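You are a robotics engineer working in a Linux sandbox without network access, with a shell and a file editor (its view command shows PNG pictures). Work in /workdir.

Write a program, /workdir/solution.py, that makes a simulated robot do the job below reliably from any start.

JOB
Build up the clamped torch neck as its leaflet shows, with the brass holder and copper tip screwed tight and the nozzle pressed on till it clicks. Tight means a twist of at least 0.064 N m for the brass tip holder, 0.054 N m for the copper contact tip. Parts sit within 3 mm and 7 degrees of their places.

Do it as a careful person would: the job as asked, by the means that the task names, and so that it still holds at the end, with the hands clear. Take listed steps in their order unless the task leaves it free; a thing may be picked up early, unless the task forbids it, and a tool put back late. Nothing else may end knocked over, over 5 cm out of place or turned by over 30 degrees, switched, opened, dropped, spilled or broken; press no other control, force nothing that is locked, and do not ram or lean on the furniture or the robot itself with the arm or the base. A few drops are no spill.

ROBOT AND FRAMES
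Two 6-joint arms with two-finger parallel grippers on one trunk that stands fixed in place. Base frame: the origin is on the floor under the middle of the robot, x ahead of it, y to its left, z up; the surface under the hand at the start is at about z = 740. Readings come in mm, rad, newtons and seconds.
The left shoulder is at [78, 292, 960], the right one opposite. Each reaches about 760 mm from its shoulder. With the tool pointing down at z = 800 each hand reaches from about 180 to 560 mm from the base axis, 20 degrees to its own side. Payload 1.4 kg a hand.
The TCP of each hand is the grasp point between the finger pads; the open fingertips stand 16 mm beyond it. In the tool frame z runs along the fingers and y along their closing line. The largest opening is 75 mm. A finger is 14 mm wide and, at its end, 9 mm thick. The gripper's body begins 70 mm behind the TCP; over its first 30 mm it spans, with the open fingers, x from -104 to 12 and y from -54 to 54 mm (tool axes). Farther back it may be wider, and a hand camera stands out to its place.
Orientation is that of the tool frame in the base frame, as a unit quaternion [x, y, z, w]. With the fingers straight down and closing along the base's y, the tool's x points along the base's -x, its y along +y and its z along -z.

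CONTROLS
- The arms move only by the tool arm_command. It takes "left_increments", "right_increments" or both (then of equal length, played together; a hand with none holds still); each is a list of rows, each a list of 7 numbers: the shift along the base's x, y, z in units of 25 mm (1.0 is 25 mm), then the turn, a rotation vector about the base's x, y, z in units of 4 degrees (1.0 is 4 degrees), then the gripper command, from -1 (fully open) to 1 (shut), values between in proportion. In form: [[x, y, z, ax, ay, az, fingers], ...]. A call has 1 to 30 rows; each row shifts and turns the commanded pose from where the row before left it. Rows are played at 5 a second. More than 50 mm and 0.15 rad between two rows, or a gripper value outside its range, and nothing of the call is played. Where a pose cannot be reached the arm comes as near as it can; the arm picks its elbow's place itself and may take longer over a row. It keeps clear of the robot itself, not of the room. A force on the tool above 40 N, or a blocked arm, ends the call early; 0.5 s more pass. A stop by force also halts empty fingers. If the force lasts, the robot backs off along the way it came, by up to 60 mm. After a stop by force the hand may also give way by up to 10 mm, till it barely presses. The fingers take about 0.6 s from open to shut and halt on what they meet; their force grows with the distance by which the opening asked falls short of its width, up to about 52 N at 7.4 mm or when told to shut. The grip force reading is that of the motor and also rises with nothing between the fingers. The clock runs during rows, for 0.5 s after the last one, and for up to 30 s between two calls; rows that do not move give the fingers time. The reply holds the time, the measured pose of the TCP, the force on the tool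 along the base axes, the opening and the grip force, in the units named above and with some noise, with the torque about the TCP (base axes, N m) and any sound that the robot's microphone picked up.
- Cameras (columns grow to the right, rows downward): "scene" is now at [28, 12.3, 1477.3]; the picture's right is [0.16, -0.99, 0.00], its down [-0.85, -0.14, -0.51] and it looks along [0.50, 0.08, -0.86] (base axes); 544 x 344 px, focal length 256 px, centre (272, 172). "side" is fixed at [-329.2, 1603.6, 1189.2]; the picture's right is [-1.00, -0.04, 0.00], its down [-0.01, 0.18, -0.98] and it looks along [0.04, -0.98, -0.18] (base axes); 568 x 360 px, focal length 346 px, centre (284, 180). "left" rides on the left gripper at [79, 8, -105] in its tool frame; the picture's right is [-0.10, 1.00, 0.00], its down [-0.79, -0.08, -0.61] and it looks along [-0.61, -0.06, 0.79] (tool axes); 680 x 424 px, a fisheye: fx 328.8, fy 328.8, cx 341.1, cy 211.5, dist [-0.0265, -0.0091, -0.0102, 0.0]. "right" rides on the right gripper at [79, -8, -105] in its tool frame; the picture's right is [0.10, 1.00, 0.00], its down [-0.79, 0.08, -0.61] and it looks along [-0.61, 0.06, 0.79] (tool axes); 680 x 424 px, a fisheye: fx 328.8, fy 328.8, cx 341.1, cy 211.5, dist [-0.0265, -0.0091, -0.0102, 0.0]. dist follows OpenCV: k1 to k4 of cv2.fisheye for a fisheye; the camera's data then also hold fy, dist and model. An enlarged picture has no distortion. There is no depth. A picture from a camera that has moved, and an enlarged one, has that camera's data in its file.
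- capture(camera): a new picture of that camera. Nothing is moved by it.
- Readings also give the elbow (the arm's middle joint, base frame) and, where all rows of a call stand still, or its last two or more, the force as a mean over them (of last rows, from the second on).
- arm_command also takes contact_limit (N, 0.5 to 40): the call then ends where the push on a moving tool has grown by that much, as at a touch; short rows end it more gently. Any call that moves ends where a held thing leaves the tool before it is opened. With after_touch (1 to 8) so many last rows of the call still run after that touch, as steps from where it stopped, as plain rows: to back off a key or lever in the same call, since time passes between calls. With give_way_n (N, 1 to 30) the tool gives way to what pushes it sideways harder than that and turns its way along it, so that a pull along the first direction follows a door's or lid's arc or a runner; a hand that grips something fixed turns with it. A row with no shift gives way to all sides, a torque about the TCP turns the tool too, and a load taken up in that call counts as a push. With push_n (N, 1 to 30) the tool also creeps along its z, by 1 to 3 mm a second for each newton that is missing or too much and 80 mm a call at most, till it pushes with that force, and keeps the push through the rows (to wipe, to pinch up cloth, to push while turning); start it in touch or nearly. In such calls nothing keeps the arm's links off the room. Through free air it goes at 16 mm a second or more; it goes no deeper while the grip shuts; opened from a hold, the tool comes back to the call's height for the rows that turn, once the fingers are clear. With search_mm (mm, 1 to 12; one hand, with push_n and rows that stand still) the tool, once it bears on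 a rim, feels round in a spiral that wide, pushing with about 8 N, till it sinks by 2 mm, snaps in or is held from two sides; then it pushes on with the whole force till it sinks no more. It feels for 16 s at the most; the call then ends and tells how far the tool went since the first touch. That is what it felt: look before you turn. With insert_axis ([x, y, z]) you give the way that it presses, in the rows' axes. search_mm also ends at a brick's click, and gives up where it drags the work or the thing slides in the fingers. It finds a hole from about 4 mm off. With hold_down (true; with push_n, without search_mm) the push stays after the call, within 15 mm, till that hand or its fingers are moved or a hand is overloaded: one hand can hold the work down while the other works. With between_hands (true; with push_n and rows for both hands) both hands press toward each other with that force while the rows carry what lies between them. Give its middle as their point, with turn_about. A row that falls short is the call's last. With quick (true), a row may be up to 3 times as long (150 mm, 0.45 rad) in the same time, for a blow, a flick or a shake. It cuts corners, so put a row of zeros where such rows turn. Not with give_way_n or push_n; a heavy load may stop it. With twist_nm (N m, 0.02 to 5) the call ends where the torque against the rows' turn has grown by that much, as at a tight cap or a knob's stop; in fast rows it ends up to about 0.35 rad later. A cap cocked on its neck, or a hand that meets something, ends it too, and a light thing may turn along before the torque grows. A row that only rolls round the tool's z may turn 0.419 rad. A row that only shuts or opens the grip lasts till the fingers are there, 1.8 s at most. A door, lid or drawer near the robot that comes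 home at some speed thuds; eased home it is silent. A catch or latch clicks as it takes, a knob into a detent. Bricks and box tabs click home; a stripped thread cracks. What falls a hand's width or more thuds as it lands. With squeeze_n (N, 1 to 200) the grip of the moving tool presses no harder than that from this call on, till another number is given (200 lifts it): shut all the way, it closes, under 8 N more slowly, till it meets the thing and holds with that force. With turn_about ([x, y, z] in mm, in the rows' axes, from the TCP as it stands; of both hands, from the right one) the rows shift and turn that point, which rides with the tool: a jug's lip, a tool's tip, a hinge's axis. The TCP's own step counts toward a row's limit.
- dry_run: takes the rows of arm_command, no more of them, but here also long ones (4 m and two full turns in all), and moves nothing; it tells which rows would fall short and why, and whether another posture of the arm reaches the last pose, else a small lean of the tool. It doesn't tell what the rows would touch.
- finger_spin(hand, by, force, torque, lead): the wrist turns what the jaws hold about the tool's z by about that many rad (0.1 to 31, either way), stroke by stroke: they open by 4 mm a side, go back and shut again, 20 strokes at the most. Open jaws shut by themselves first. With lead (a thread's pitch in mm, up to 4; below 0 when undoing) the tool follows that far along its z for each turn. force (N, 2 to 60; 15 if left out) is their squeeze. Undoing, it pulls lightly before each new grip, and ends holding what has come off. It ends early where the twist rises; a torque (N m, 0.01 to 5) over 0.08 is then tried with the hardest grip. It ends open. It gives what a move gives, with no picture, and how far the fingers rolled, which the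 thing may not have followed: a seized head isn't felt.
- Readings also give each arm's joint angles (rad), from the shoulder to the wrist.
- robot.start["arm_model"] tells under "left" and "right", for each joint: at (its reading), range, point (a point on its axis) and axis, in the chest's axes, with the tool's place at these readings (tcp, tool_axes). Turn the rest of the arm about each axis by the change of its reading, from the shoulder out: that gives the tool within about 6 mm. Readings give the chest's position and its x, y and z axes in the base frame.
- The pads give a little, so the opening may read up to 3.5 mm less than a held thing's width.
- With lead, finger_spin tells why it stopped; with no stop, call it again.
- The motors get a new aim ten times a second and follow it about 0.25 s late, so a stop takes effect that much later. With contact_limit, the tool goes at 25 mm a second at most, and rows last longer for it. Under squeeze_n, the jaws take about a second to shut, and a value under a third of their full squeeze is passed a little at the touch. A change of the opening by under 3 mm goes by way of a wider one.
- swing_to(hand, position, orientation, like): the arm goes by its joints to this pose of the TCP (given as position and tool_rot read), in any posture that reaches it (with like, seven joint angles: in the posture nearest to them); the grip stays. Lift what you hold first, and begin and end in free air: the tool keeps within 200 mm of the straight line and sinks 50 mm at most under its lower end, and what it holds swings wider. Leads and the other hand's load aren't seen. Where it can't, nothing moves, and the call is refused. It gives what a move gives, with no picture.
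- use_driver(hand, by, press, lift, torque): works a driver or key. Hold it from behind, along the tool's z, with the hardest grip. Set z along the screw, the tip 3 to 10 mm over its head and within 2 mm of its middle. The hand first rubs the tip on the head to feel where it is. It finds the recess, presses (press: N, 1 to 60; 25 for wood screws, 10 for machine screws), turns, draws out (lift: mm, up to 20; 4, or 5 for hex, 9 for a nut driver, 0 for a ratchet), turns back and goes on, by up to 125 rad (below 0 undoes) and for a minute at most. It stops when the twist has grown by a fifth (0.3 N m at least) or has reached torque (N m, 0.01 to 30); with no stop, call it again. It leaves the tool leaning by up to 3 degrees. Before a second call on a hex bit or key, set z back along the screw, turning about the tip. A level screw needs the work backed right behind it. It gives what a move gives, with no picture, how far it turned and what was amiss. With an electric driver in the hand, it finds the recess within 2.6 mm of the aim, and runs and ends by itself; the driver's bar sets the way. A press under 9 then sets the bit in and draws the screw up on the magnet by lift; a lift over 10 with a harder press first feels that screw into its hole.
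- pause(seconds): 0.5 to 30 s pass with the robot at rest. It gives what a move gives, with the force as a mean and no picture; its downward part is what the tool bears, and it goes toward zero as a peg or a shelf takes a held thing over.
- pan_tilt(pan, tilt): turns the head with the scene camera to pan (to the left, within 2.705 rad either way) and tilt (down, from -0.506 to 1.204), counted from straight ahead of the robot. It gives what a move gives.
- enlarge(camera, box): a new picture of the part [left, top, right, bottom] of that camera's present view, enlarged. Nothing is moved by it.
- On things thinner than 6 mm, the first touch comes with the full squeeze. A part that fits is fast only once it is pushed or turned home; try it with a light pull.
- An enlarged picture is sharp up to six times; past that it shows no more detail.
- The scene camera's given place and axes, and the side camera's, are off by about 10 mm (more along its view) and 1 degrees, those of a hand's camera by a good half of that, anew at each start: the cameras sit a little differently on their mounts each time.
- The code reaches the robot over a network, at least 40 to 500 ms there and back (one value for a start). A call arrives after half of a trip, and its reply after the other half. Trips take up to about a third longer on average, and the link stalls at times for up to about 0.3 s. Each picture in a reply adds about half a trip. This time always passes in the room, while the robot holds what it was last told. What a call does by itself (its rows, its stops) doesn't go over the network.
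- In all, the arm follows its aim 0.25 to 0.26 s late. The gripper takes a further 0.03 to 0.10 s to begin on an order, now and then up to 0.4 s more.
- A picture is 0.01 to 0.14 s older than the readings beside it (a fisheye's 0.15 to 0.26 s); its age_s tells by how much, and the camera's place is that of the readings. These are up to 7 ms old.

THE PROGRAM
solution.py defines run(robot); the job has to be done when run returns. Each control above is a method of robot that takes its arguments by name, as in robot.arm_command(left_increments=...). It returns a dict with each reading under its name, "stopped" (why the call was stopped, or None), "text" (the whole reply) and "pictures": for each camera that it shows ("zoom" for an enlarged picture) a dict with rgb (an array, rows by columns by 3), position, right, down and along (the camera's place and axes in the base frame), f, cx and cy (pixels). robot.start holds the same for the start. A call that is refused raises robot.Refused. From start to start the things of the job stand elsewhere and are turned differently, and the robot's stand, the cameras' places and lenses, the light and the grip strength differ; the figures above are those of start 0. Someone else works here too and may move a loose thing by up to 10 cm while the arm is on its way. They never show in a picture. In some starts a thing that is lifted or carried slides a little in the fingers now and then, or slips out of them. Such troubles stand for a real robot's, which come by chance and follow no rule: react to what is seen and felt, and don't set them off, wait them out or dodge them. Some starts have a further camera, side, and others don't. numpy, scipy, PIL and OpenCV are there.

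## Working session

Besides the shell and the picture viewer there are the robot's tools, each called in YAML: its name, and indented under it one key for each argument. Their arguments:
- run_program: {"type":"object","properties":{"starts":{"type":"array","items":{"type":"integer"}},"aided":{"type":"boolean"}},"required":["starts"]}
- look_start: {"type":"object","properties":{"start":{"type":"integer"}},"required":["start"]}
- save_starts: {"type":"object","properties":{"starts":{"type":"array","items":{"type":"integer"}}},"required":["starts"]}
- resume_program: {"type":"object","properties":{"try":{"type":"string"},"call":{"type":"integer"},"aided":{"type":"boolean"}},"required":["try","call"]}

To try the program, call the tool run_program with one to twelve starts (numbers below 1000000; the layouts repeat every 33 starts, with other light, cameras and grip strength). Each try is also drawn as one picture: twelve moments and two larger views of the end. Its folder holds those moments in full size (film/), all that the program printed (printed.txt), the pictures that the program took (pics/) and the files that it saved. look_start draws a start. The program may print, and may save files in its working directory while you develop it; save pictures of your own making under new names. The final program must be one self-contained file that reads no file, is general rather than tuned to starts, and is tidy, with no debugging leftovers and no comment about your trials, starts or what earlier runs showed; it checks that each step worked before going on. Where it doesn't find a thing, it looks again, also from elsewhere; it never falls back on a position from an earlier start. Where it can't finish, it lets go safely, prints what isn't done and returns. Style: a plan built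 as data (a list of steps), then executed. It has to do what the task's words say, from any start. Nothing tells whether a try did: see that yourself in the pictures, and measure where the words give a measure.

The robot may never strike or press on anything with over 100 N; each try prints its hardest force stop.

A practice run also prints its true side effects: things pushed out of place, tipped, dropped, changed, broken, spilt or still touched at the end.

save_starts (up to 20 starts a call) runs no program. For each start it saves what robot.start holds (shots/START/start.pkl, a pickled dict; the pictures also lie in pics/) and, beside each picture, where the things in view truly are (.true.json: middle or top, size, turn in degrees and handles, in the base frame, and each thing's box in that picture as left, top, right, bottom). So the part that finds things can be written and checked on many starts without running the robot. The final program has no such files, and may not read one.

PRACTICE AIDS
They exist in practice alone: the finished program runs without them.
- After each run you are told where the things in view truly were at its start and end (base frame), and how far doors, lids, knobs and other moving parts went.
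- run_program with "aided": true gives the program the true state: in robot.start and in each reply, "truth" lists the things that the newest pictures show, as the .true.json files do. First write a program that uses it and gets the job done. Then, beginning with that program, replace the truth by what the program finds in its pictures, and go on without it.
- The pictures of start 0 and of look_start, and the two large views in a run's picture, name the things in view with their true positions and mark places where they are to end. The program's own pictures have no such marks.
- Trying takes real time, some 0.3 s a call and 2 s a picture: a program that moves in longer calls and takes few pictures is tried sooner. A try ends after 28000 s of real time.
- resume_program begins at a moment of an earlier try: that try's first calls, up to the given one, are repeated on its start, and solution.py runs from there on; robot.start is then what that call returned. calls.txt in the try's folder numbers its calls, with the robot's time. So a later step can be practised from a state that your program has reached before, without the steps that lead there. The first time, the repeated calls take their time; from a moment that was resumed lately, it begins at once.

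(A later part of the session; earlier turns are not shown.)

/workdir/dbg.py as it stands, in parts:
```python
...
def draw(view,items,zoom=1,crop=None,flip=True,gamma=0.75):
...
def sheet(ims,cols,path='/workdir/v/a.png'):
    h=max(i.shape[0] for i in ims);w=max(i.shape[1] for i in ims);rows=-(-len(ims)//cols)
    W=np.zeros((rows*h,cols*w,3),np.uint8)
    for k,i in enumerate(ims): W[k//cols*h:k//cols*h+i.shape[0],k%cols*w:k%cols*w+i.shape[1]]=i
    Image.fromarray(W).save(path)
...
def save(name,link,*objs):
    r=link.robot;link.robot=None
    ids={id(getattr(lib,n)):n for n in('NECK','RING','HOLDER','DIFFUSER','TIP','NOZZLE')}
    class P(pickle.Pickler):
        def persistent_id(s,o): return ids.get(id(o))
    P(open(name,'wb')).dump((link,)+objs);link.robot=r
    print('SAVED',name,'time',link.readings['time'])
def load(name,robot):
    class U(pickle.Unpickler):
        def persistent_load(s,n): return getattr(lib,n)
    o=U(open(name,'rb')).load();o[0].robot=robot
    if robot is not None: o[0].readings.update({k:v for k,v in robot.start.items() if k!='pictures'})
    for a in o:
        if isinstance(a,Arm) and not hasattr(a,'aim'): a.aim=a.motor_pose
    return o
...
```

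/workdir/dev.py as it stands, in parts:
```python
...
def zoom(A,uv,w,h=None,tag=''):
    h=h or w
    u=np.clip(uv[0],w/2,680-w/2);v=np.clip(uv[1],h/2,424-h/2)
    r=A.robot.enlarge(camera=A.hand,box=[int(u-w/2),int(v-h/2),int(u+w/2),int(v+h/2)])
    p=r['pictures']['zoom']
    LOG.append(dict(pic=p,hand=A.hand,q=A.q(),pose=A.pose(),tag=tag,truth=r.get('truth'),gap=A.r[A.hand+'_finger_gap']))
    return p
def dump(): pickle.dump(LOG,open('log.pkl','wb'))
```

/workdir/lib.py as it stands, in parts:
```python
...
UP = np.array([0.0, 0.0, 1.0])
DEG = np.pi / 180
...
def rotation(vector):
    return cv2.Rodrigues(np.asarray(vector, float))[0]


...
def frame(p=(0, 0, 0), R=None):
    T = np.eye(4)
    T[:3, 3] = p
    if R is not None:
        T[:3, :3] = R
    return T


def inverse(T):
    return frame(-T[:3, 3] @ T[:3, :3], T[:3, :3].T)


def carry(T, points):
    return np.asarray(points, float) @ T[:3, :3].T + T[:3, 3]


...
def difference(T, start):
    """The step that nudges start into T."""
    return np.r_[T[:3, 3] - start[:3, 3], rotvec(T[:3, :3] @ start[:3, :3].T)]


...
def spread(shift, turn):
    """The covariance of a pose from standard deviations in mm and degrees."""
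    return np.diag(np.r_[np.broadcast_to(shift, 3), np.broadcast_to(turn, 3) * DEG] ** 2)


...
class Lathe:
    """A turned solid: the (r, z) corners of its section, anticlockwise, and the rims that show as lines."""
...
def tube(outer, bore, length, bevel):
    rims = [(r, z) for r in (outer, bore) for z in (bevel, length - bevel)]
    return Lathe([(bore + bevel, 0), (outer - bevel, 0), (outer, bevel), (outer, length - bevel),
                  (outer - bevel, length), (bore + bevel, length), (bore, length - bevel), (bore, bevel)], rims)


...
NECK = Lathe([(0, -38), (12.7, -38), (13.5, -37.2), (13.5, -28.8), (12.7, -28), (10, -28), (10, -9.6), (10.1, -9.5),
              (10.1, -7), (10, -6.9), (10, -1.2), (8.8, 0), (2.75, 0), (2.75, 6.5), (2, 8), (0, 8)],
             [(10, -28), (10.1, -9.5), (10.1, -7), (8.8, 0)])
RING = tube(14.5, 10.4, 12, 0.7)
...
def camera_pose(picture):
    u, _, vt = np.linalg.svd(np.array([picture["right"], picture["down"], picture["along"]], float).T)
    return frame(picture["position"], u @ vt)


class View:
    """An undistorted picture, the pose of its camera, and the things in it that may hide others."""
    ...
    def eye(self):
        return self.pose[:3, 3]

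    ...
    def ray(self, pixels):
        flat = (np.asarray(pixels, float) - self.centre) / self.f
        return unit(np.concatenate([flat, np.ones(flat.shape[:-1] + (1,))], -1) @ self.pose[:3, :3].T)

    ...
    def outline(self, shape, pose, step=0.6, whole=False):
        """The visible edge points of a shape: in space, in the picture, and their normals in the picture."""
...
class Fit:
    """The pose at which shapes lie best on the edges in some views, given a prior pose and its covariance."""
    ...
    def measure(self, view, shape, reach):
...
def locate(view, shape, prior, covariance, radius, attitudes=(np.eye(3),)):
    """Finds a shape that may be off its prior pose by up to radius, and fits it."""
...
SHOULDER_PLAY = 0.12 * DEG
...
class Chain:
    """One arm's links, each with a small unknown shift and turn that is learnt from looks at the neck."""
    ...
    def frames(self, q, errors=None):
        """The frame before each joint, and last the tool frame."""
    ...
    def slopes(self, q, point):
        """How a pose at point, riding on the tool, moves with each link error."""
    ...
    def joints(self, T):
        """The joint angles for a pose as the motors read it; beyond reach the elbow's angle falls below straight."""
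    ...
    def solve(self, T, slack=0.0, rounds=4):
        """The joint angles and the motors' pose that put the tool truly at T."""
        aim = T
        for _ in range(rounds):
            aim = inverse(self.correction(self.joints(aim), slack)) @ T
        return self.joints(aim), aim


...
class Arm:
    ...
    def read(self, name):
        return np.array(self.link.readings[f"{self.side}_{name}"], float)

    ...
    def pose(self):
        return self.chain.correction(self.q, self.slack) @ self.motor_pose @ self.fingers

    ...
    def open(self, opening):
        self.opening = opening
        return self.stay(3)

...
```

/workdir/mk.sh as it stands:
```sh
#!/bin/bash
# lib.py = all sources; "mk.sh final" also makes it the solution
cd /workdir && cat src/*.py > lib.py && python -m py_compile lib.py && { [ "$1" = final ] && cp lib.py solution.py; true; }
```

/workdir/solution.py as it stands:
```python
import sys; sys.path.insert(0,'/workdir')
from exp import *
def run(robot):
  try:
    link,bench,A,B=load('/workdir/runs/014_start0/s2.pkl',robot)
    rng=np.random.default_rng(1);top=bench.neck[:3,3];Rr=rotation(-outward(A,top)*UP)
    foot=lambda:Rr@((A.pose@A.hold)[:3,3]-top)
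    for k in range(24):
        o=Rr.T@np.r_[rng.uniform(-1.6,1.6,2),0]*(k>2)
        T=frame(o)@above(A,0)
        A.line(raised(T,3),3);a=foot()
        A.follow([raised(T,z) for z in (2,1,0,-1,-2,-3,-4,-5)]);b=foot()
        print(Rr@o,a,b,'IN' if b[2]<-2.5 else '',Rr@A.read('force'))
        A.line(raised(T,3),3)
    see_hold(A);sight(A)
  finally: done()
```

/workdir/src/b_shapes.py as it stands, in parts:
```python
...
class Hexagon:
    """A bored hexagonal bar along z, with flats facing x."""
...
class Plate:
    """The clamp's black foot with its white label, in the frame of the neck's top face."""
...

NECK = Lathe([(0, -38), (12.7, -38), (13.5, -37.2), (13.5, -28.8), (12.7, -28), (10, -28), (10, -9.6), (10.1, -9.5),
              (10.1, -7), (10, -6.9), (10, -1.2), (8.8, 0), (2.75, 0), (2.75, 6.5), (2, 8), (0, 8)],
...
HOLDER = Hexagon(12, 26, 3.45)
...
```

resume_program:
  try: "014_start0"
  call: 53
  aided: true

```text
start 0: the program ran to its end; ended at 182 s after 74 calls; force stops 0; side effects: th ring is still touched; picture: runs/016_start0/film.png
truly, at the start (base frame, mm): insulator ring middle [408.0, 93.0, 746.0], turned -136.0 degrees; gas diffuser middle [459.0, 75.0, 752.0], turned -45.0 degrees; brass tip holder middle [443.0, -22.0, 765.0], turned -133.0 degrees; copper contact tip middle [357.0, -93.0, 757.0], turned 73.0 degrees; conical nozzle middle [393.0, 172.0, 778.0], turned 147.0 degrees; yellow control lead middle [407.0, -370.0, 745.0]; blue peg board middle [421.0, -129.0, 753.0], turned -94.0 degrees; yellow plug middle [523.0, -340.0, 749.0], turned -90.0 degrees; black power lead middle [408.0, -505.0, 746.0]; yellow plug middle [523.0, -400.0, 749.0], turned -90.0 degrees; black plug middle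 [523.0, -475.0, 751.0], turned -90.0 degrees; black plug middle [523.0, -535.0, 751.0], turned -90.0 degrees
truly, at the end (base frame, mm): insulator ring middle [561.0, -22.0, 889.0], turned -103.0 degrees; gas diffuser middle [459.0, 75.0, 752.0], turned -45.0 degrees; conical nozzle middle [393.0, 172.0, 778.0], turned 147.0 degrees; blue peg board middle [421.0, -129.0, 753.0], turned -94.0 degrees; leaflet middle [849.0, -36.0, 873.0], turned -92.0 degrees; yellow plug middle [523.0, -340.0, 749.0], turned -90.0 degrees; yellow plug middle [523.0, -400.0, 749.0], turned -90.0 degrees; yellow control lead middle [407.0, -370.0, 745.0]
[0. 0. 0.] [ 0.06 -0.07  1.99] [ 3.16 -0.14  0.69]  [-3.54  0.01  3.2 ]
[0. 0. 0.] [ 0.12 -0.35  2.03] [4.23 0.21 0.88]  [0.59 0.24 5.9 ]
[0. 0. 0.] [0.96 0.13 2.1 ] [3.82 0.32 0.69]  [-3.06  0.66  5.4 ]
[ 1.05 -0.29  0.  ] [ 0.98 -0.06  2.71] [4.23 0.13 0.92]  [0.05 0.09 6.6 ]
[ 0.16 -1.51  0.  ] [ 1.54 -0.87  2.2 ] [ 4.15 -1.29  0.74]  [-1.44 -0.12  7.  ]
[0.81 0.12 0.  ] [ 1.55 -0.33  3.2 ] [4.25 0.81 0.62]  [-1.08 -0.09  5.1 ]
[-0.54  0.92  0.  ] [0.74 1.15 1.89] [3.88 0.93 0.75]  [ 0.32 -0.86  5.6 ]
[-0.63 -0.15  0.  ] [ 0.24 -0.27  1.69] [ 3.85 -0.33  0.43]  [-2.28  0.    5.  ]
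[-1.17 -0.31  0.  ] [ 0.59 -0.38  1.84] [3.6  0.12 0.68]  [-1.75 -1.32  5.3 ]
[-0.95 -0.76  0.  ] [ 0.17 -0.88  1.53] [3.04 0.33 0.75]  [-1.17  0.99  5.4 ]
[ 0.8 -0.7  0. ] [ 1.02 -0.86  1.8 ] [ 4.12 -0.05  0.8 ]  [-0.1  -0.18  6.1 ]
[-0.05  1.54  0.  ] [2.31 0.41 2.09] [4.02 1.2  0.7 ]  [-0.54 -0.16  5.6 ]
[1.48 0.72 0.  ] [1.88 0.33 2.02] [4.23 0.49 0.2 ]  [-2.61 -0.39  8.8 ]
[ 0.13 -0.71  0.  ] [ 2.24 -0.34  2.22] [ 4.29 -0.39  0.12]  [-6.61  0.45  6.2 ]
[-1.09  1.5   0.  ] [1.46 0.66 1.8 ] [4.15 1.69 0.57]  [ 0.76 -0.08  7.3 ]
[ 0.05 -1.23  0.  ] [ 1.13 -1.78  1.74] [ 4.18 -0.54  0.02]  [-0.34 -0.61  7.6 ]
[0.4  0.89 0.  ] [1.13 0.02 1.61] [ 4.34  1.2  -0.01]  [-1.72 -0.42  7.8 ]
[0.36 1.34 0.  ] [1.54 1.35 1.46] [4.32 1.27 0.29]  [-1.05 -0.45  8.6 ]
[-1.47  0.09  0.  ] [ 1.06 -0.36  1.75] [4.2  0.03 0.24]  [-1.61  1.01  5.7 ]
[-0.13 -1.4   0.  ] [ 0.77 -1.89  1.34] [ 4.02 -0.39  0.16]  [-1.6  0.2  7.1]
[0.45 1.13 0.  ] [ 1.9  -0.29  1.21] [ 4.12  1.32 -0.04]  [-5.78 -0.12  7.7 ]
[ 0.3  -0.77  0.  ] [ 2.13 -0.43  1.74] [ 4.16 -0.38  0.29]  [-1.2   0.09  6.9 ]
[1.09 0.03 0.  ] [2.05 0.15 1.2 ] [ 4.27  0.72 -0.39]  [-5.99  0.11  7.6 ]
[0.03 0.81 0.  ] [2.91 0.8  1.36] [ 4.24  1.04 -0.04]  [-1.21 -1.16  8.7 ]
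hold change [ 0.23  0.08 -0.33 -0.09  2.54  0.12] score 0.78 372 mid [559.39 -22.75 892.85] tilt [1.78 0.89] truth ([561.0, -22.0, 889.0], -103.0, 2, [882.0, 895.0])
neck [-0.83  1.71  0.68  0.11 -0.04  0.  ] 0.68 417
```

```bash
cd /workdir && ls runs/011_start0/pics | tail -4; cat runs/011_start0/pics/$(ls runs/011_start0/pics | tail -2 | head -1); cat >> dbg.py <<'EOF'
import json,glob
def picfile(path):
    p=json.load(open(path[:-4]+'.json'));p['rgb']=np.asarray(Image.open(path).convert('RGB'));return p
EOF
cat > t2.py <<'EOF'
from dbg import *
f=sorted(glob.glob('runs/011_start0/pics/*zoom.png'))[-1];p=picfile(f);v=View(p,camera_pose(p))
N=frame([558,-25,863.]);a=locate(v,NECK,N,spread(10,4),15);v.blockers=[(RING,a.pose@frame([0,0,-28]))]
a=Fit([(v,NECK)],a.pose,spread(10,4));v.blockers=[(NECK,a.pose)]
b=locate(v,RING,a.pose@frame([0,0,-28]),spread(5,.3),3)
print(a.score,b.score,(inverse(a.pose)@b.pose)[:3,3],carry(inverse(a.pose),v.eye))
v.blockers=[(NECK,a.pose),(RING,b.pose)]
Image.fromarray(draw(v,[(NECK,a.pose),(RING,b.pose)],2,(800,1300))).save('v/a.png')
EOF
python t2.py
```

```text
099_zoom.json
099_zoom.png
100_zoom.json
100_zoom.png
{"position": [459.0, -97.7, 953.7], "right": [-0.5657, 0.8212, -0.0744], "down": [0.1559, 0.1951, 0.9683], "along": [0.8097, 0.5362, -0.2384], "f": 1520.5, "cx": 284.5, "cy": 1070.4, "age_s": 0.247}0.6614399451791915 0.5981308411214953 [ -0.67  -0.13 -26.96] [-107.63  -73.66   80.12]
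```

View /workdir/v/a.png

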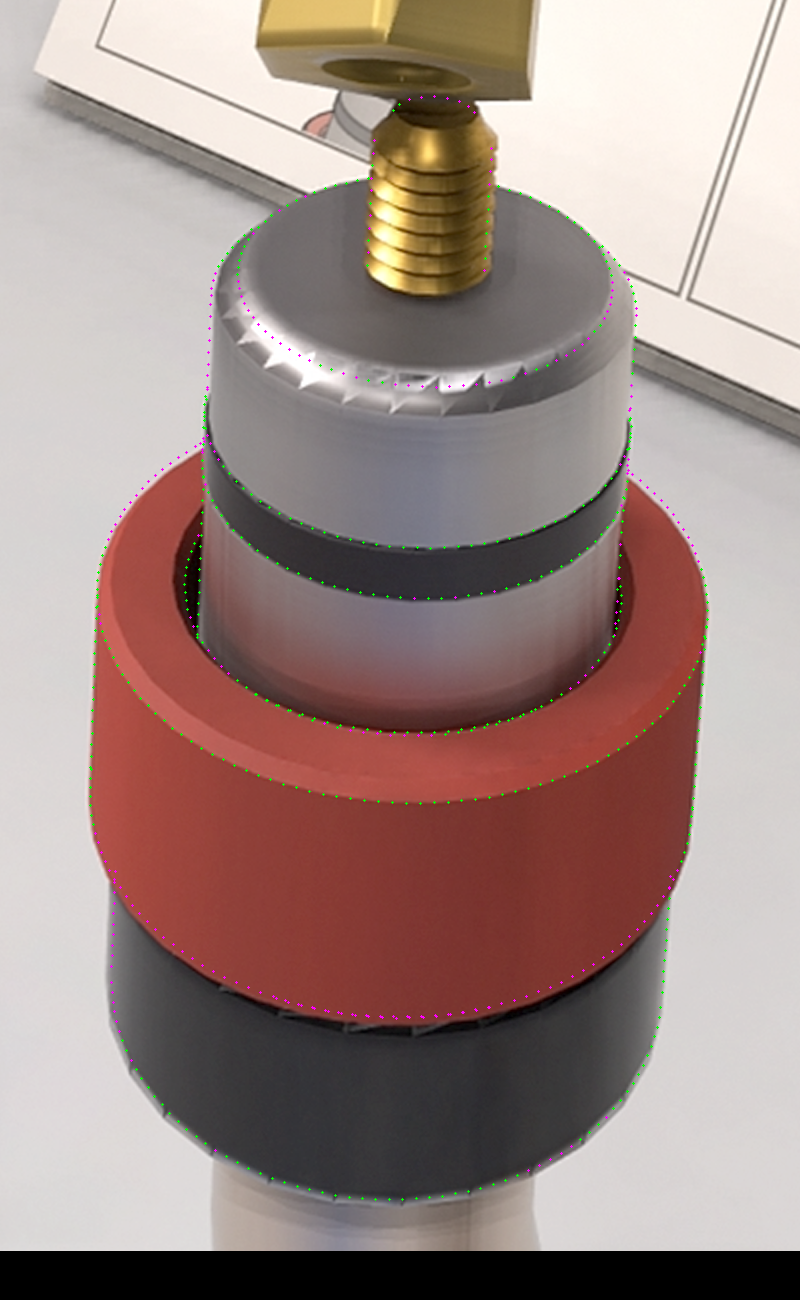

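```bash
cd /workdir && cat > shapefit.py <<'EOF'
from dbg import *
from scipy.spatial import cKDTree
def shapefit(make,x,data,rounds=(5,4,3,2,2),cov=spread(30,20),sd=None):
    """data: list of [view,pose]; x: dict of params"""
    names=list(x);v=np.array([x[n] for n in names],float);mk=lambda v:make(**dict(zip(names,map(float,v))))
    for reach in rounds:
        S=mk(v);Sd=[mk(v+0.03*np.eye(len(v))[k]) for k in range(len(v))];N=np.eye(len(v))*4.;b=np.zeros(len(v));sc=[]
        for d in data:
            view,pose=d
            f=Fit([(view,S)],pose,cov,reaches=(reach,reach));d[1]=f.pose;sc.append(f.score)
            J,dist,w=f.measure(view,S,reach);P,px,n=view.outline(S,f.pose);cols=[]
            for s in Sd:
                P2,px2,n2=view.outline(s,f.pose);dist3,j=cKDTree(P2).query(P);c=((px2[j]-px)*n2[j]).sum(1)*np.sign((n2[j]*n).sum(1))/0.03
                cols.append(np.where((dist3<0.4)&(abs(c)<1.6*view.f/np.linalg.norm(view.eye-pose[:3,3])),c,0))
            K=np.array(cols).T;W=w/(1+(dist/(0.45*reach))**2)**2
            H=J.T@(W[:,None]*J)+np.linalg.inv(cov);X=J.T@(W[:,None]*K)
            N+=K.T@(W[:,None]*K)-X.T@np.linalg.solve(H,X);b+=K.T@(W*dist)-X.T@np.linalg.solve(H,J.T@(W*dist))
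        v=v+np.linalg.solve(N,b)
        print(dict(zip(names,v.round(2).tolist())),'score %.2f'%np.mean(sc))
    print('sd',np.sqrt(np.diag(np.linalg.inv(N))))
    return mk(v)
EOF
cat > t2.py <<'EOF'
from shapefit import *
def neck(ch=1.2,b0=7,b1=9.5,rb=10.1,c0=28,c1=38,rc=13.5,cc=.8,st=8,rt=2,rs=2.75,r=10):
    return Lathe([(0,-c1),(rc-cc,-c1),(rc,-c1+cc),(rc,-c0-cc),(rc-cc,-c0),(r,-c0),(r,-b1-.01),(rb,-b1),(rb,-b0),(r,-b0+.01),(r,-ch),(r-ch,0),(rs,0),(rs,st-1.5),(rt,st),(0,st)],[(r,-c0),(rb,-b1),(rb,-b0)])
data=[]
fs=sorted(glob.glob('runs/010_start0/pics/*zoom.png'))
for f in fs[:-2]:
    p=picfile(f)
    if p['f']<1400: continue
    v=View(p,camera_pose(p));a=locate(v,NECK,frame([558,-25,863.]),spread(10,4),20)
    if a.score>.5: data.append([v,a.pose])
O=pickle.load(open('runs/006_start33/log.pkl','rb'))
for e in O[::2][::4]:
    v=View(e['pic'],camera_pose(e['pic']));a=locate(v,NECK,frame([558,-25,875.]),spread(10,4),30);print(round(a.score,2),round(v.f),end='; ')
    if a.score>.5: data.append([v,a.pose])
print(len(data))
S=shapefit(neck,dict(ch=1.2,b0=7,b1=9.5,rb=10.1,c0=28,c1=38,rc=13.5,cc=.8,st=8,rt=2,rs=2.75),data,rounds=(4,4,3,3,2,2))
sheet([draw(v,[(S,p)],2,(560,1050)) for v,p in data[2:6]],4)
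EOF
python t2.py
```

```text
0.75 1408; 0.78 1801; 0.72 1762; 0.6 1638; 0.71 1708; 0.68 1801; 0.59 1795; 0.67 1710; 0.68 1770; 0.69 1770; 0.82 1808; 0.71 1776; 0.55 1752; 0.77 1810; 0.55 1786; 16
{'ch': 1.19, 'b0': 7.26, 'b1': 9.77, 'rb': 10.13, 'c0': 28.32, 'c1': 38.18, 'rc': 13.61, 'cc': 0.75, 'st': 7.9, 'rt': 2.1, 'rs': 2.76} score 0.74
{'ch': 1.2, 'b0': 7.42, 'b1': 9.92, 'rb': 10.14, 'c0': 28.5, 'c1': 38.23, 'rc': 13.66, 'cc': 0.71, 'st': 7.89, 'rt': 2.16, 'rs': 2.75} score 0.80
{'ch': 1.22, 'b0': 7.49, 'b1': 10.01, 'rb': 10.15, 'c0': 28.58, 'c1': 38.22, 'rc': 13.7, 'cc': 0.67, 'st': 7.93, 'rt': 2.16, 'rs': 2.75} score 0.82
{'ch': 1.24, 'b0': 7.55, 'b1': 10.06, 'rb': 10.15, 'c0': 28.62, 'c1': 38.19, 'rc': 13.71, 'cc': 0.64, 'st': 7.96, 'rt': 2.14, 'rs': 2.74} score 0.83
{'ch': 1.24, 'b0': 7.57, 'b1': 10.09, 'rb': 10.15, 'c0': 28.65, 'c1': 38.17, 'rc': 13.72, 'cc': 0.61, 'st': 7.98, 'rt': 2.14, 'rs': 2.73} score 0.83
{'ch': 1.25, 'b0': 7.59, 'b1': 10.11, 'rb': 10.15, 'c0': 28.67, 'c1': 38.16, 'rc': 13.72, 'cc': 0.59, 'st': 7.99, 'rt': 2.13, 'rs': 2.73} score 0.83
sd [0.03 0.02 0.02 0.01 0.02 0.03 0.01 0.02 0.03 0.05 0.01]
```

View /workdir/v/a.png

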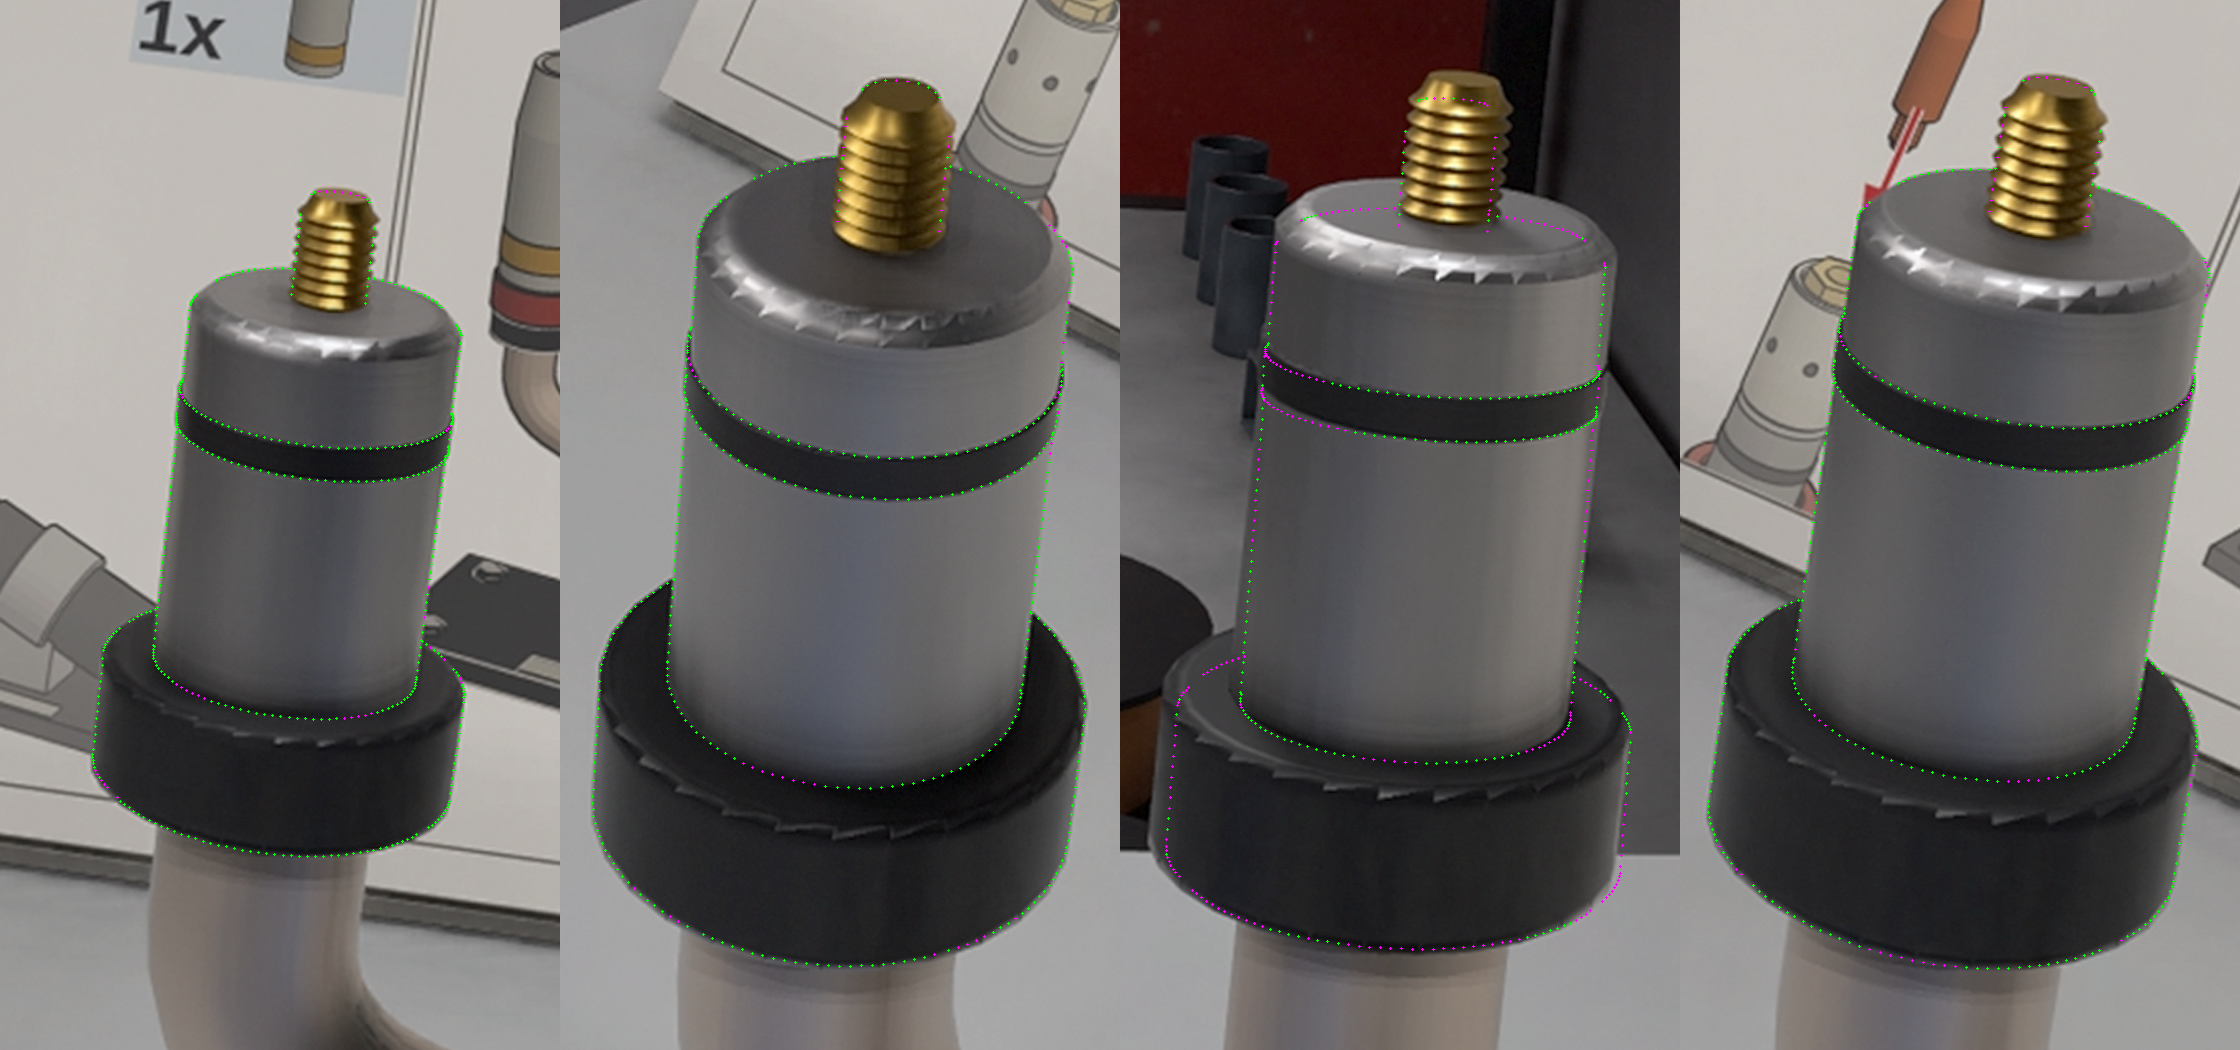

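```bash
cd /workdir && cat > t3.py <<'EOF'
from shapefit import *
def neck(ch=1.25,b0=7.6,b1=10.12,rb=10.15,c0=28.68,c1=38.16,rc=13.72,cc=.59,st=8,rt=2.13,rs=2.73,r=10):
    return Lathe([(0,-c1),(rc-cc,-c1),(rc,-c1+cc),(rc,-c0-cc),(rc-cc,-c0),(r,-c0),(r,-b1-.01),(rb,-b1),(rb,-b0),(r,-b0+.01),(r,-ch),(r-ch,0),(rs,0),(rs,st-1.5),(rt,st),(0,st)],[(r,-c0),(rb,-b1),(rb,-b0)])
S=neck();out={}
for run in('006_start0','006_start33'):
    O=pickle.load(open(f'runs/{run}/log.pkl','rb'));prev={}
    for k,(e,w) in enumerate(zip(O[::2],O[1::2])):
        h=e['hand'];v=View(e['pic'],camera_pose(e['pic']));a=locate(v,S,frame([558,-25,865. if h=='right' else 890]),spread(15,5),30)
        sl=np.sign(e['q'][0]-prev.get(h,0));prev[h]=e['q'][0]
        out[run,k]=dict(h=h,q=e['q'],sl=sl,cam=v.pose,T=a.pose,info=a.information,score=a.score,tool=frame(*e['pose']))
pickle.dump(out,open('neckfits.pkl','wb'))
EOF
python t3.py; cat > t4.py <<'EOF'
from dbg import *
O=pickle.load(open('neckfits.pkl','rb'));N=frame([558,-25,883])
for run in('006_start0','006_start33'):
  for h in('right','left'):
    D=[d for (r,k),d in O.items() if r==run and d['h']==h and d['score']>.72]
    mount=inverse(D[0]['tool'])@D[0]['cam'];dist=[np.linalg.norm(d['cam'][:3,3]-d['T'][:3,3]) for d in D]
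    res=[]
    for lt in (0.3,5):
        c=Chain(h);c.doubt[1:6,:3]=lt;s=1.;st=np.diag(np.r_[c.doubt.ravel(),0.05]**-2.)
        for it in range(8):
            H=st.copy();b=-st@np.r_[c.errors.ravel(),s-1];R=[]
            for d in D:
                q=c.joints(d['cam']@inverse(mount))-[SHOULDER_PLAY*d['sl'],0,0,0,0,0];rel=inverse(d['cam'])@d['T'];rel[:3,3]*=s
                cam=c.frames(q,c.errors)[6]@mount;seen=cam@rel;miss=difference(N,seen)
                J=np.c_[c.slopes(q,seen[:3,3]),np.r_[seen[:3,3]-cam[:3,3],0,0,0]]
                W=np.linalg.inv(np.linalg.inv(d['info']+np.linalg.inv(spread(50,100)))*.3+spread(.4,.15));W=W/(1+(miss@W@miss/15 if it>2 else 0))
                H+=J.T@W@J;b+=J.T@W@miss;R.append(miss)
            x=np.linalg.solve(H,b);c.errors+=x[:42].reshape(7,6);s+=x[42]
        res.append((round(s,4),round(np.linalg.inv(H)[42,42]**.5,4),1.48*np.median(abs(np.array(R)),0)[:5]*[1,1,1,57,57]))
    print(run,h,len(D),np.round([min(dist),max(dist)]),res)
EOF
python t4.py
```

```text
006_start0 right 28 [178. 282.] [(np.float64(0.9805), np.float64(0.0032), array([0.38, 0.46, 0.38, 0.21, 0.22])), (np.float64(0.9675), np.float64(0.0127), array([0.39, 0.41, 0.37, 0.18, 0.19]))]
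006_start0 left 25 [172. 266.] [(np.float64(0.97), np.float64(0.0044), array([0.26, 0.45, 0.62, 0.11, 0.19])), (np.float64(0.9522), np.float64(0.0129), array([0.41, 0.45, 0.59, 0.12, 0.17]))]
006_start33 right 27 [177. 279.] [(np.float64(0.9794), np.float64(0.0032), array([0.51, 0.27, 0.25, 0.19, 0.2 ])), (np.float64(0.9643), np.float64(0.0127), array([0.42, 0.28, 0.21, 0.16, 0.16]))]
006_start33 left 29 [168. 267.] [(np.float64(0.965), np.float64(0.0038), array([0.37, 0.32, 0.38, 0.19, 0.2 ])), (np.float64(0.9481), np.float64(0.0127), array([0.42, 0.35, 0.39, 0.19, 0.16]))]
```

```bash
cd /workdir && python - <<'EOF'
s=open('src/b_shapes.py').read()
a=s.index('NECK = Lathe');b=s.index('RING = ')
s=s[:a]+'''NECK = Lathe([(0, -37.4), (12.87, -37.4), (13.45, -36.82), (13.45, -28.68), (12.87, -28.1), (9.8, -28.1), (9.8, -9.93),
              (9.95, -9.92), (9.95, -7.45), (9.8, -7.44), (9.8, -1.22), (8.58, 0), (2.7, 0), (2.7, 6.4), (2.08, 7.85),
              (0, 7.85)], [(9.8, -28.1), (9.95, -9.92), (9.95, -7.45)])
'''+s[b:]
open('src/b_shapes.py','w').write(s)
EOF
./mk.sh; cat > t2.py <<'EOF'
from shapefit import *
from scipy.optimize import least_squares
def ring(h=12,co=.7,ri=10.4,ci=.7,ro=14.5):
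    return Lathe([(ri+ci,0),(ro-co,0),(ro,co),(ro,h-co),(ro-co,h),(ri+ci,h),(ri,h-ci),(ri,ci)],[(ro,h-co),(ri,h-ci)])
def holder(h=26,bore=3.45,fl=12): return Hexagon(fl,h,bore)
def collect(files,S,T,rad,att=(np.eye(3),)):
    data=[]
    for f,gap in files:
        p=picfile(f);v=View(p,camera_pose(p));c=v.eye+v.ray([340,340])*T
        a=locate(v,S,frame(c-6*UP),spread(10,4),rad,att);print(f[-12:],round(a.score,2),end='; ')
        if a.score>.55: data.append([v,a.pose])
    return data
fs=sorted(glob.glob('runs/011_start0/pics/*zoom.png'));fs=fs[-15:];f2=sorted(glob.glob('runs/014_start0/pics/*zoom.png'))[-8:]
data=collect([(f,0) for f in fs[:5]+f2[:5]],RING,145,25)
S=shapefit(ring,dict(h=12,co=.7,ri=10.4,ci=.7),data,rounds=(4,4,3,3,2,2));ims=[draw(v,[(S,p)],1,(560,400)) for v,p in data[:4]]
data=collect([(f,0) for f in fs[9:13]],HOLDER,145,25,[rotation(UP*a*DEG) for a in (0,20,40)])
S=shapefit(holder,dict(h=26,bore=3.45),data,rounds=(4,4,3,3,2,2))
# plate
O=pickle.load(open('runs/006_start0/log.pkl','rb'));F=pickle.load(open('neckfits.pkl','rb'));D=[]
for k in range(0,60,3):
    d=F['006_start0',k]
    if d['score']<.72: continue
    c=View(O[2*k]['pic'],d['cam']);w=View(O[2*k+1]['pic'],camera_pose(O[2*k+1]['pic']))
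    T=frame(c.eye+(d['T'][:3,3]-c.eye)*.98,d['T'][:3,:3]);T=Fit([(c,NECK)],T,spread(3,3)).pose
    st=[frame(T[:3,3],rotation(a*DEG*UP)@T[:3,:3]) for a in(-3,0,3)]
    f=max((Fit([(c,NECK),(w,Plate())],T,spread(3,3),s,reaches=(16,10,6,4,3)) for s in st),key=lambda f:f.score)
    p=Fit([(w,Plate())],f.pose,spread(.05,.02),reaches=(2,));print(round(p.score,2),p.count,end='; ')
    if p.count>100 and p.score>.3: D.append([c,w,f.pose])
def plate(x):
    P=Plate();P.CENTRE=np.array([0,x[0],x[1]]);P.HALF=x[2:4];P.THICK=x[4];P.LABEL=np.array([[x[5],-x[7]],[x[6],-x[7]],[x[6],x[7]],[x[5],x[7]]]);return P
x=np.array([-70,-145,34.65,94.65,8.1,-33.25,-20.6,50.5])
from scipy.spatial import cKDTree
for reach in (6,5,4,3,3,2,2):
    N=np.eye(8)*.5;b=np.zeros(8);sc=[]
    for d in D:
        c,w,T=d;f=Fit([(c,NECK),(w,plate(x))],T,spread(10,5),reaches=(reach,reach));d[2]=f.pose;sc.append(f.score)
        J0,d0,w0=f.measure(c,NECK,reach);J,di,ww=f.measure(w,plate(x),reach);P,px,n=w.outline(plate(x),f.pose);K=[]
        for k in range(8):
            P2,px2,n2=w.outline(plate(x+.05*np.eye(8)[k]),f.pose);e,j=cKDTree(P2).query(P);K.append(np.where(e<.3,((px2[j]-px)*n).sum(1)/.05,0))
        K=np.vstack([np.zeros((len(d0),8)),np.array(K).T]);J=np.vstack([J0,J]);di=np.r_[d0,di];W=np.r_[w0,ww]/(1+(di/(.45*reach))**2)**2
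        H=J.T@(W[:,None]*J)+1e-3*np.eye(6);X=J.T@(W[:,None]*K);N+=K.T@(W[:,None]*K)-X.T@np.linalg.solve(H,X);b+=K.T@(W*di)-X.T@np.linalg.solve(H,J.T@(W*di))
    x=x+np.linalg.solve(N,b);print(x,np.mean(sc))
ims+=[draw(w,[(plate(x),T)],1,(560,400)) for c,w,T in D[:4]];sheet(ims,4)
EOF
python t2.py
```

```text
040_zoom.png 0.85; 042_zoom.png 0.56; 048_zoom.png 0.41; 051_zoom.png 0.43; 054_zoom.png 0.46; 041_zoom.png 0.84; 043_zoom.png 0.39; 051_zoom.png 0.32; 054_zoom.png 0.36; 058_zoom.png 0.47; {'h': 11.94, 'co': 0.63, 'ri': 10.39, 'ci': 0.6} score 0.84
{'h': 11.88, 'co': 0.59, 'ri': 10.37, 'ci': 0.56} score 0.91
{'h': 11.87, 'co': 0.59, 'ri': 10.37, 'ci': 0.56} score 0.92
{'h': 11.8, 'co': 0.56, 'ri': 10.36, 'ci': 0.53} score 0.91
{'h': 11.8, 'co': 0.57, 'ri': 10.36, 'ci': 0.54} score 0.92
{'h': 11.78, 'co': 0.57, 'ri': 10.36, 'ci': 0.54} score 0.92
sd [0.04 0.02 0.01 0.02]
082_zoom.png 0.86; 084_zoom.png 0.29; 092_zoom.png 0.37; 095_zoom.png 0.37; {'h': 25.96, 'bore': 3.4} score 0.85
{'h': 25.95, 'bore': 3.39} score 0.86
{'h': 25.94, 'bore': 3.39} score 0.87
{'h': 25.94, 'bore': 3.38} score 0.87
{'h': 25.94, 'bore': 3.38} score 0.86
{'h': 25.94, 'bore': 3.38} score 0.86
sd [0.1  0.04]
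0.84 301; 1.0 229; 0.98 253; 0.91 290; 0.84 89; 0.97 325; 0.97 261; 1.0 346; 1.0 148; 0.99 335; 1.0 345; 1.0 355; 0.99 327; 1.0 359; 0.99 346; 1.0 325; 0.98 338; 1.0 350; [ -70.   -144.23   34.64   94.63    7.5   -33.1   -20.36   50.61] 0.9014490734963968
[ -69.98 -144.04   34.61   94.61    7.43  -33.05  -20.31   50.62] 0.8993182070592934
[ -69.95 -143.95   34.59   94.58    7.41  -33.03  -20.29   50.61] 0.9000995642656908
[ -69.94 -143.9    34.56   94.57    7.4   -33.01  -20.27   50.66] 0.8989842933786325
[ -69.96 -143.88   34.56   94.58    7.39  -33.    -20.27   50.73] 0.8973771398909416
[ -69.99 -143.86   34.54   94.6     7.38  -32.99  -20.25   50.81] 0.8969108933034672
[ -70.02 -143.84   34.53   94.63    7.37  -32.98  -20.24   50.88] 0.8958384405720203
```

View /workdir/v/a.png

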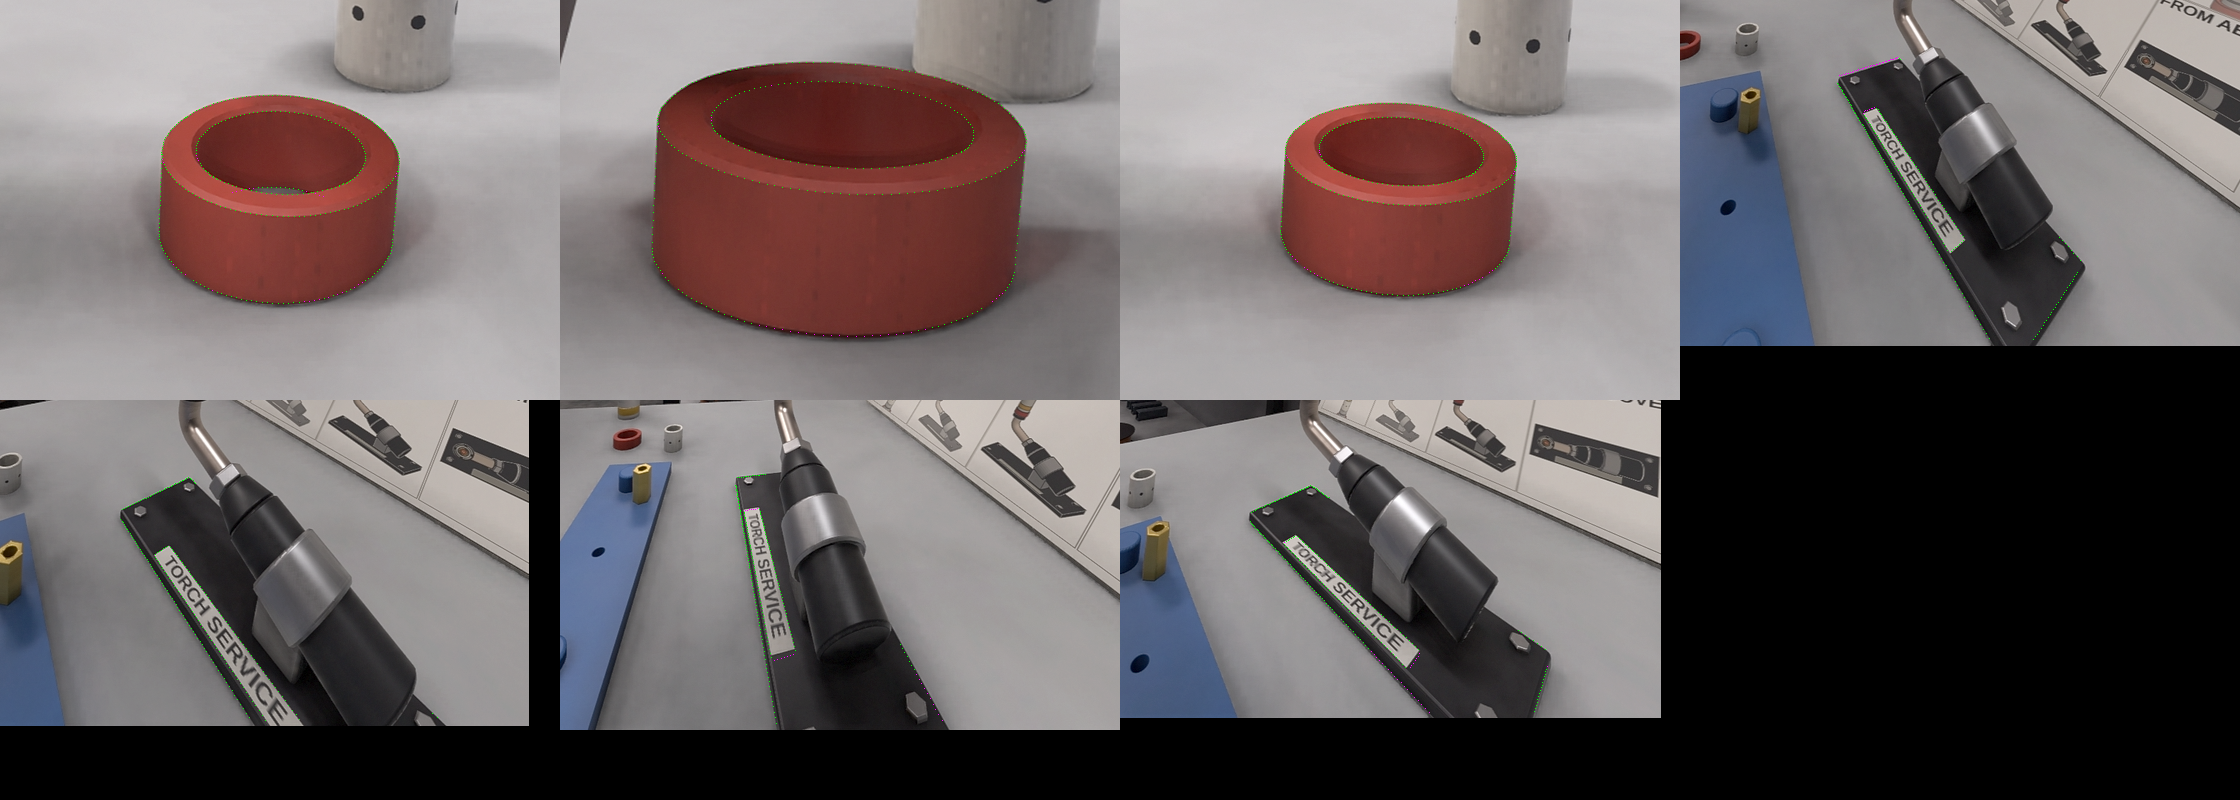

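```bash
cd /workdir && cat > t2.py <<'EOF'
from dbg import *
f=sorted(glob.glob('runs/011_start0/pics/*zoom.png'))[-1];p=picfile(f);v=View(p,camera_pose(p))
N=frame([558,-25,863.]);a=locate(v,NECK,N,spread(10,4),15)
for s in (1,1.014):
    R=tube(14.5*s,10.36*s,11.78*s,.56*s)
    v.blockers=[(R,a.pose@frame([0,0,-28]))]
    a=locate(v,NECK,a.pose,spread(10,4),6);v.blockers=[(NECK,a.pose)]
    b=locate(v,R,a.pose@frame([0,0,-28]),spread(5,.3),6)
    print(a.score,b.score,(inverse(a.pose)@b.pose)[:3,3],carry(inverse(a.pose),v.eye))
EOF
python t2.py
```

```text
0.5320194586911219 0.36844242508652836 [  0.23   0.35 -26.82] [-100.58  -67.03   90.68]
0.535381449696978 0.43827103762146175 [  3.54   2.1  -28.94] [-100.59  -67.02   90.68]
```

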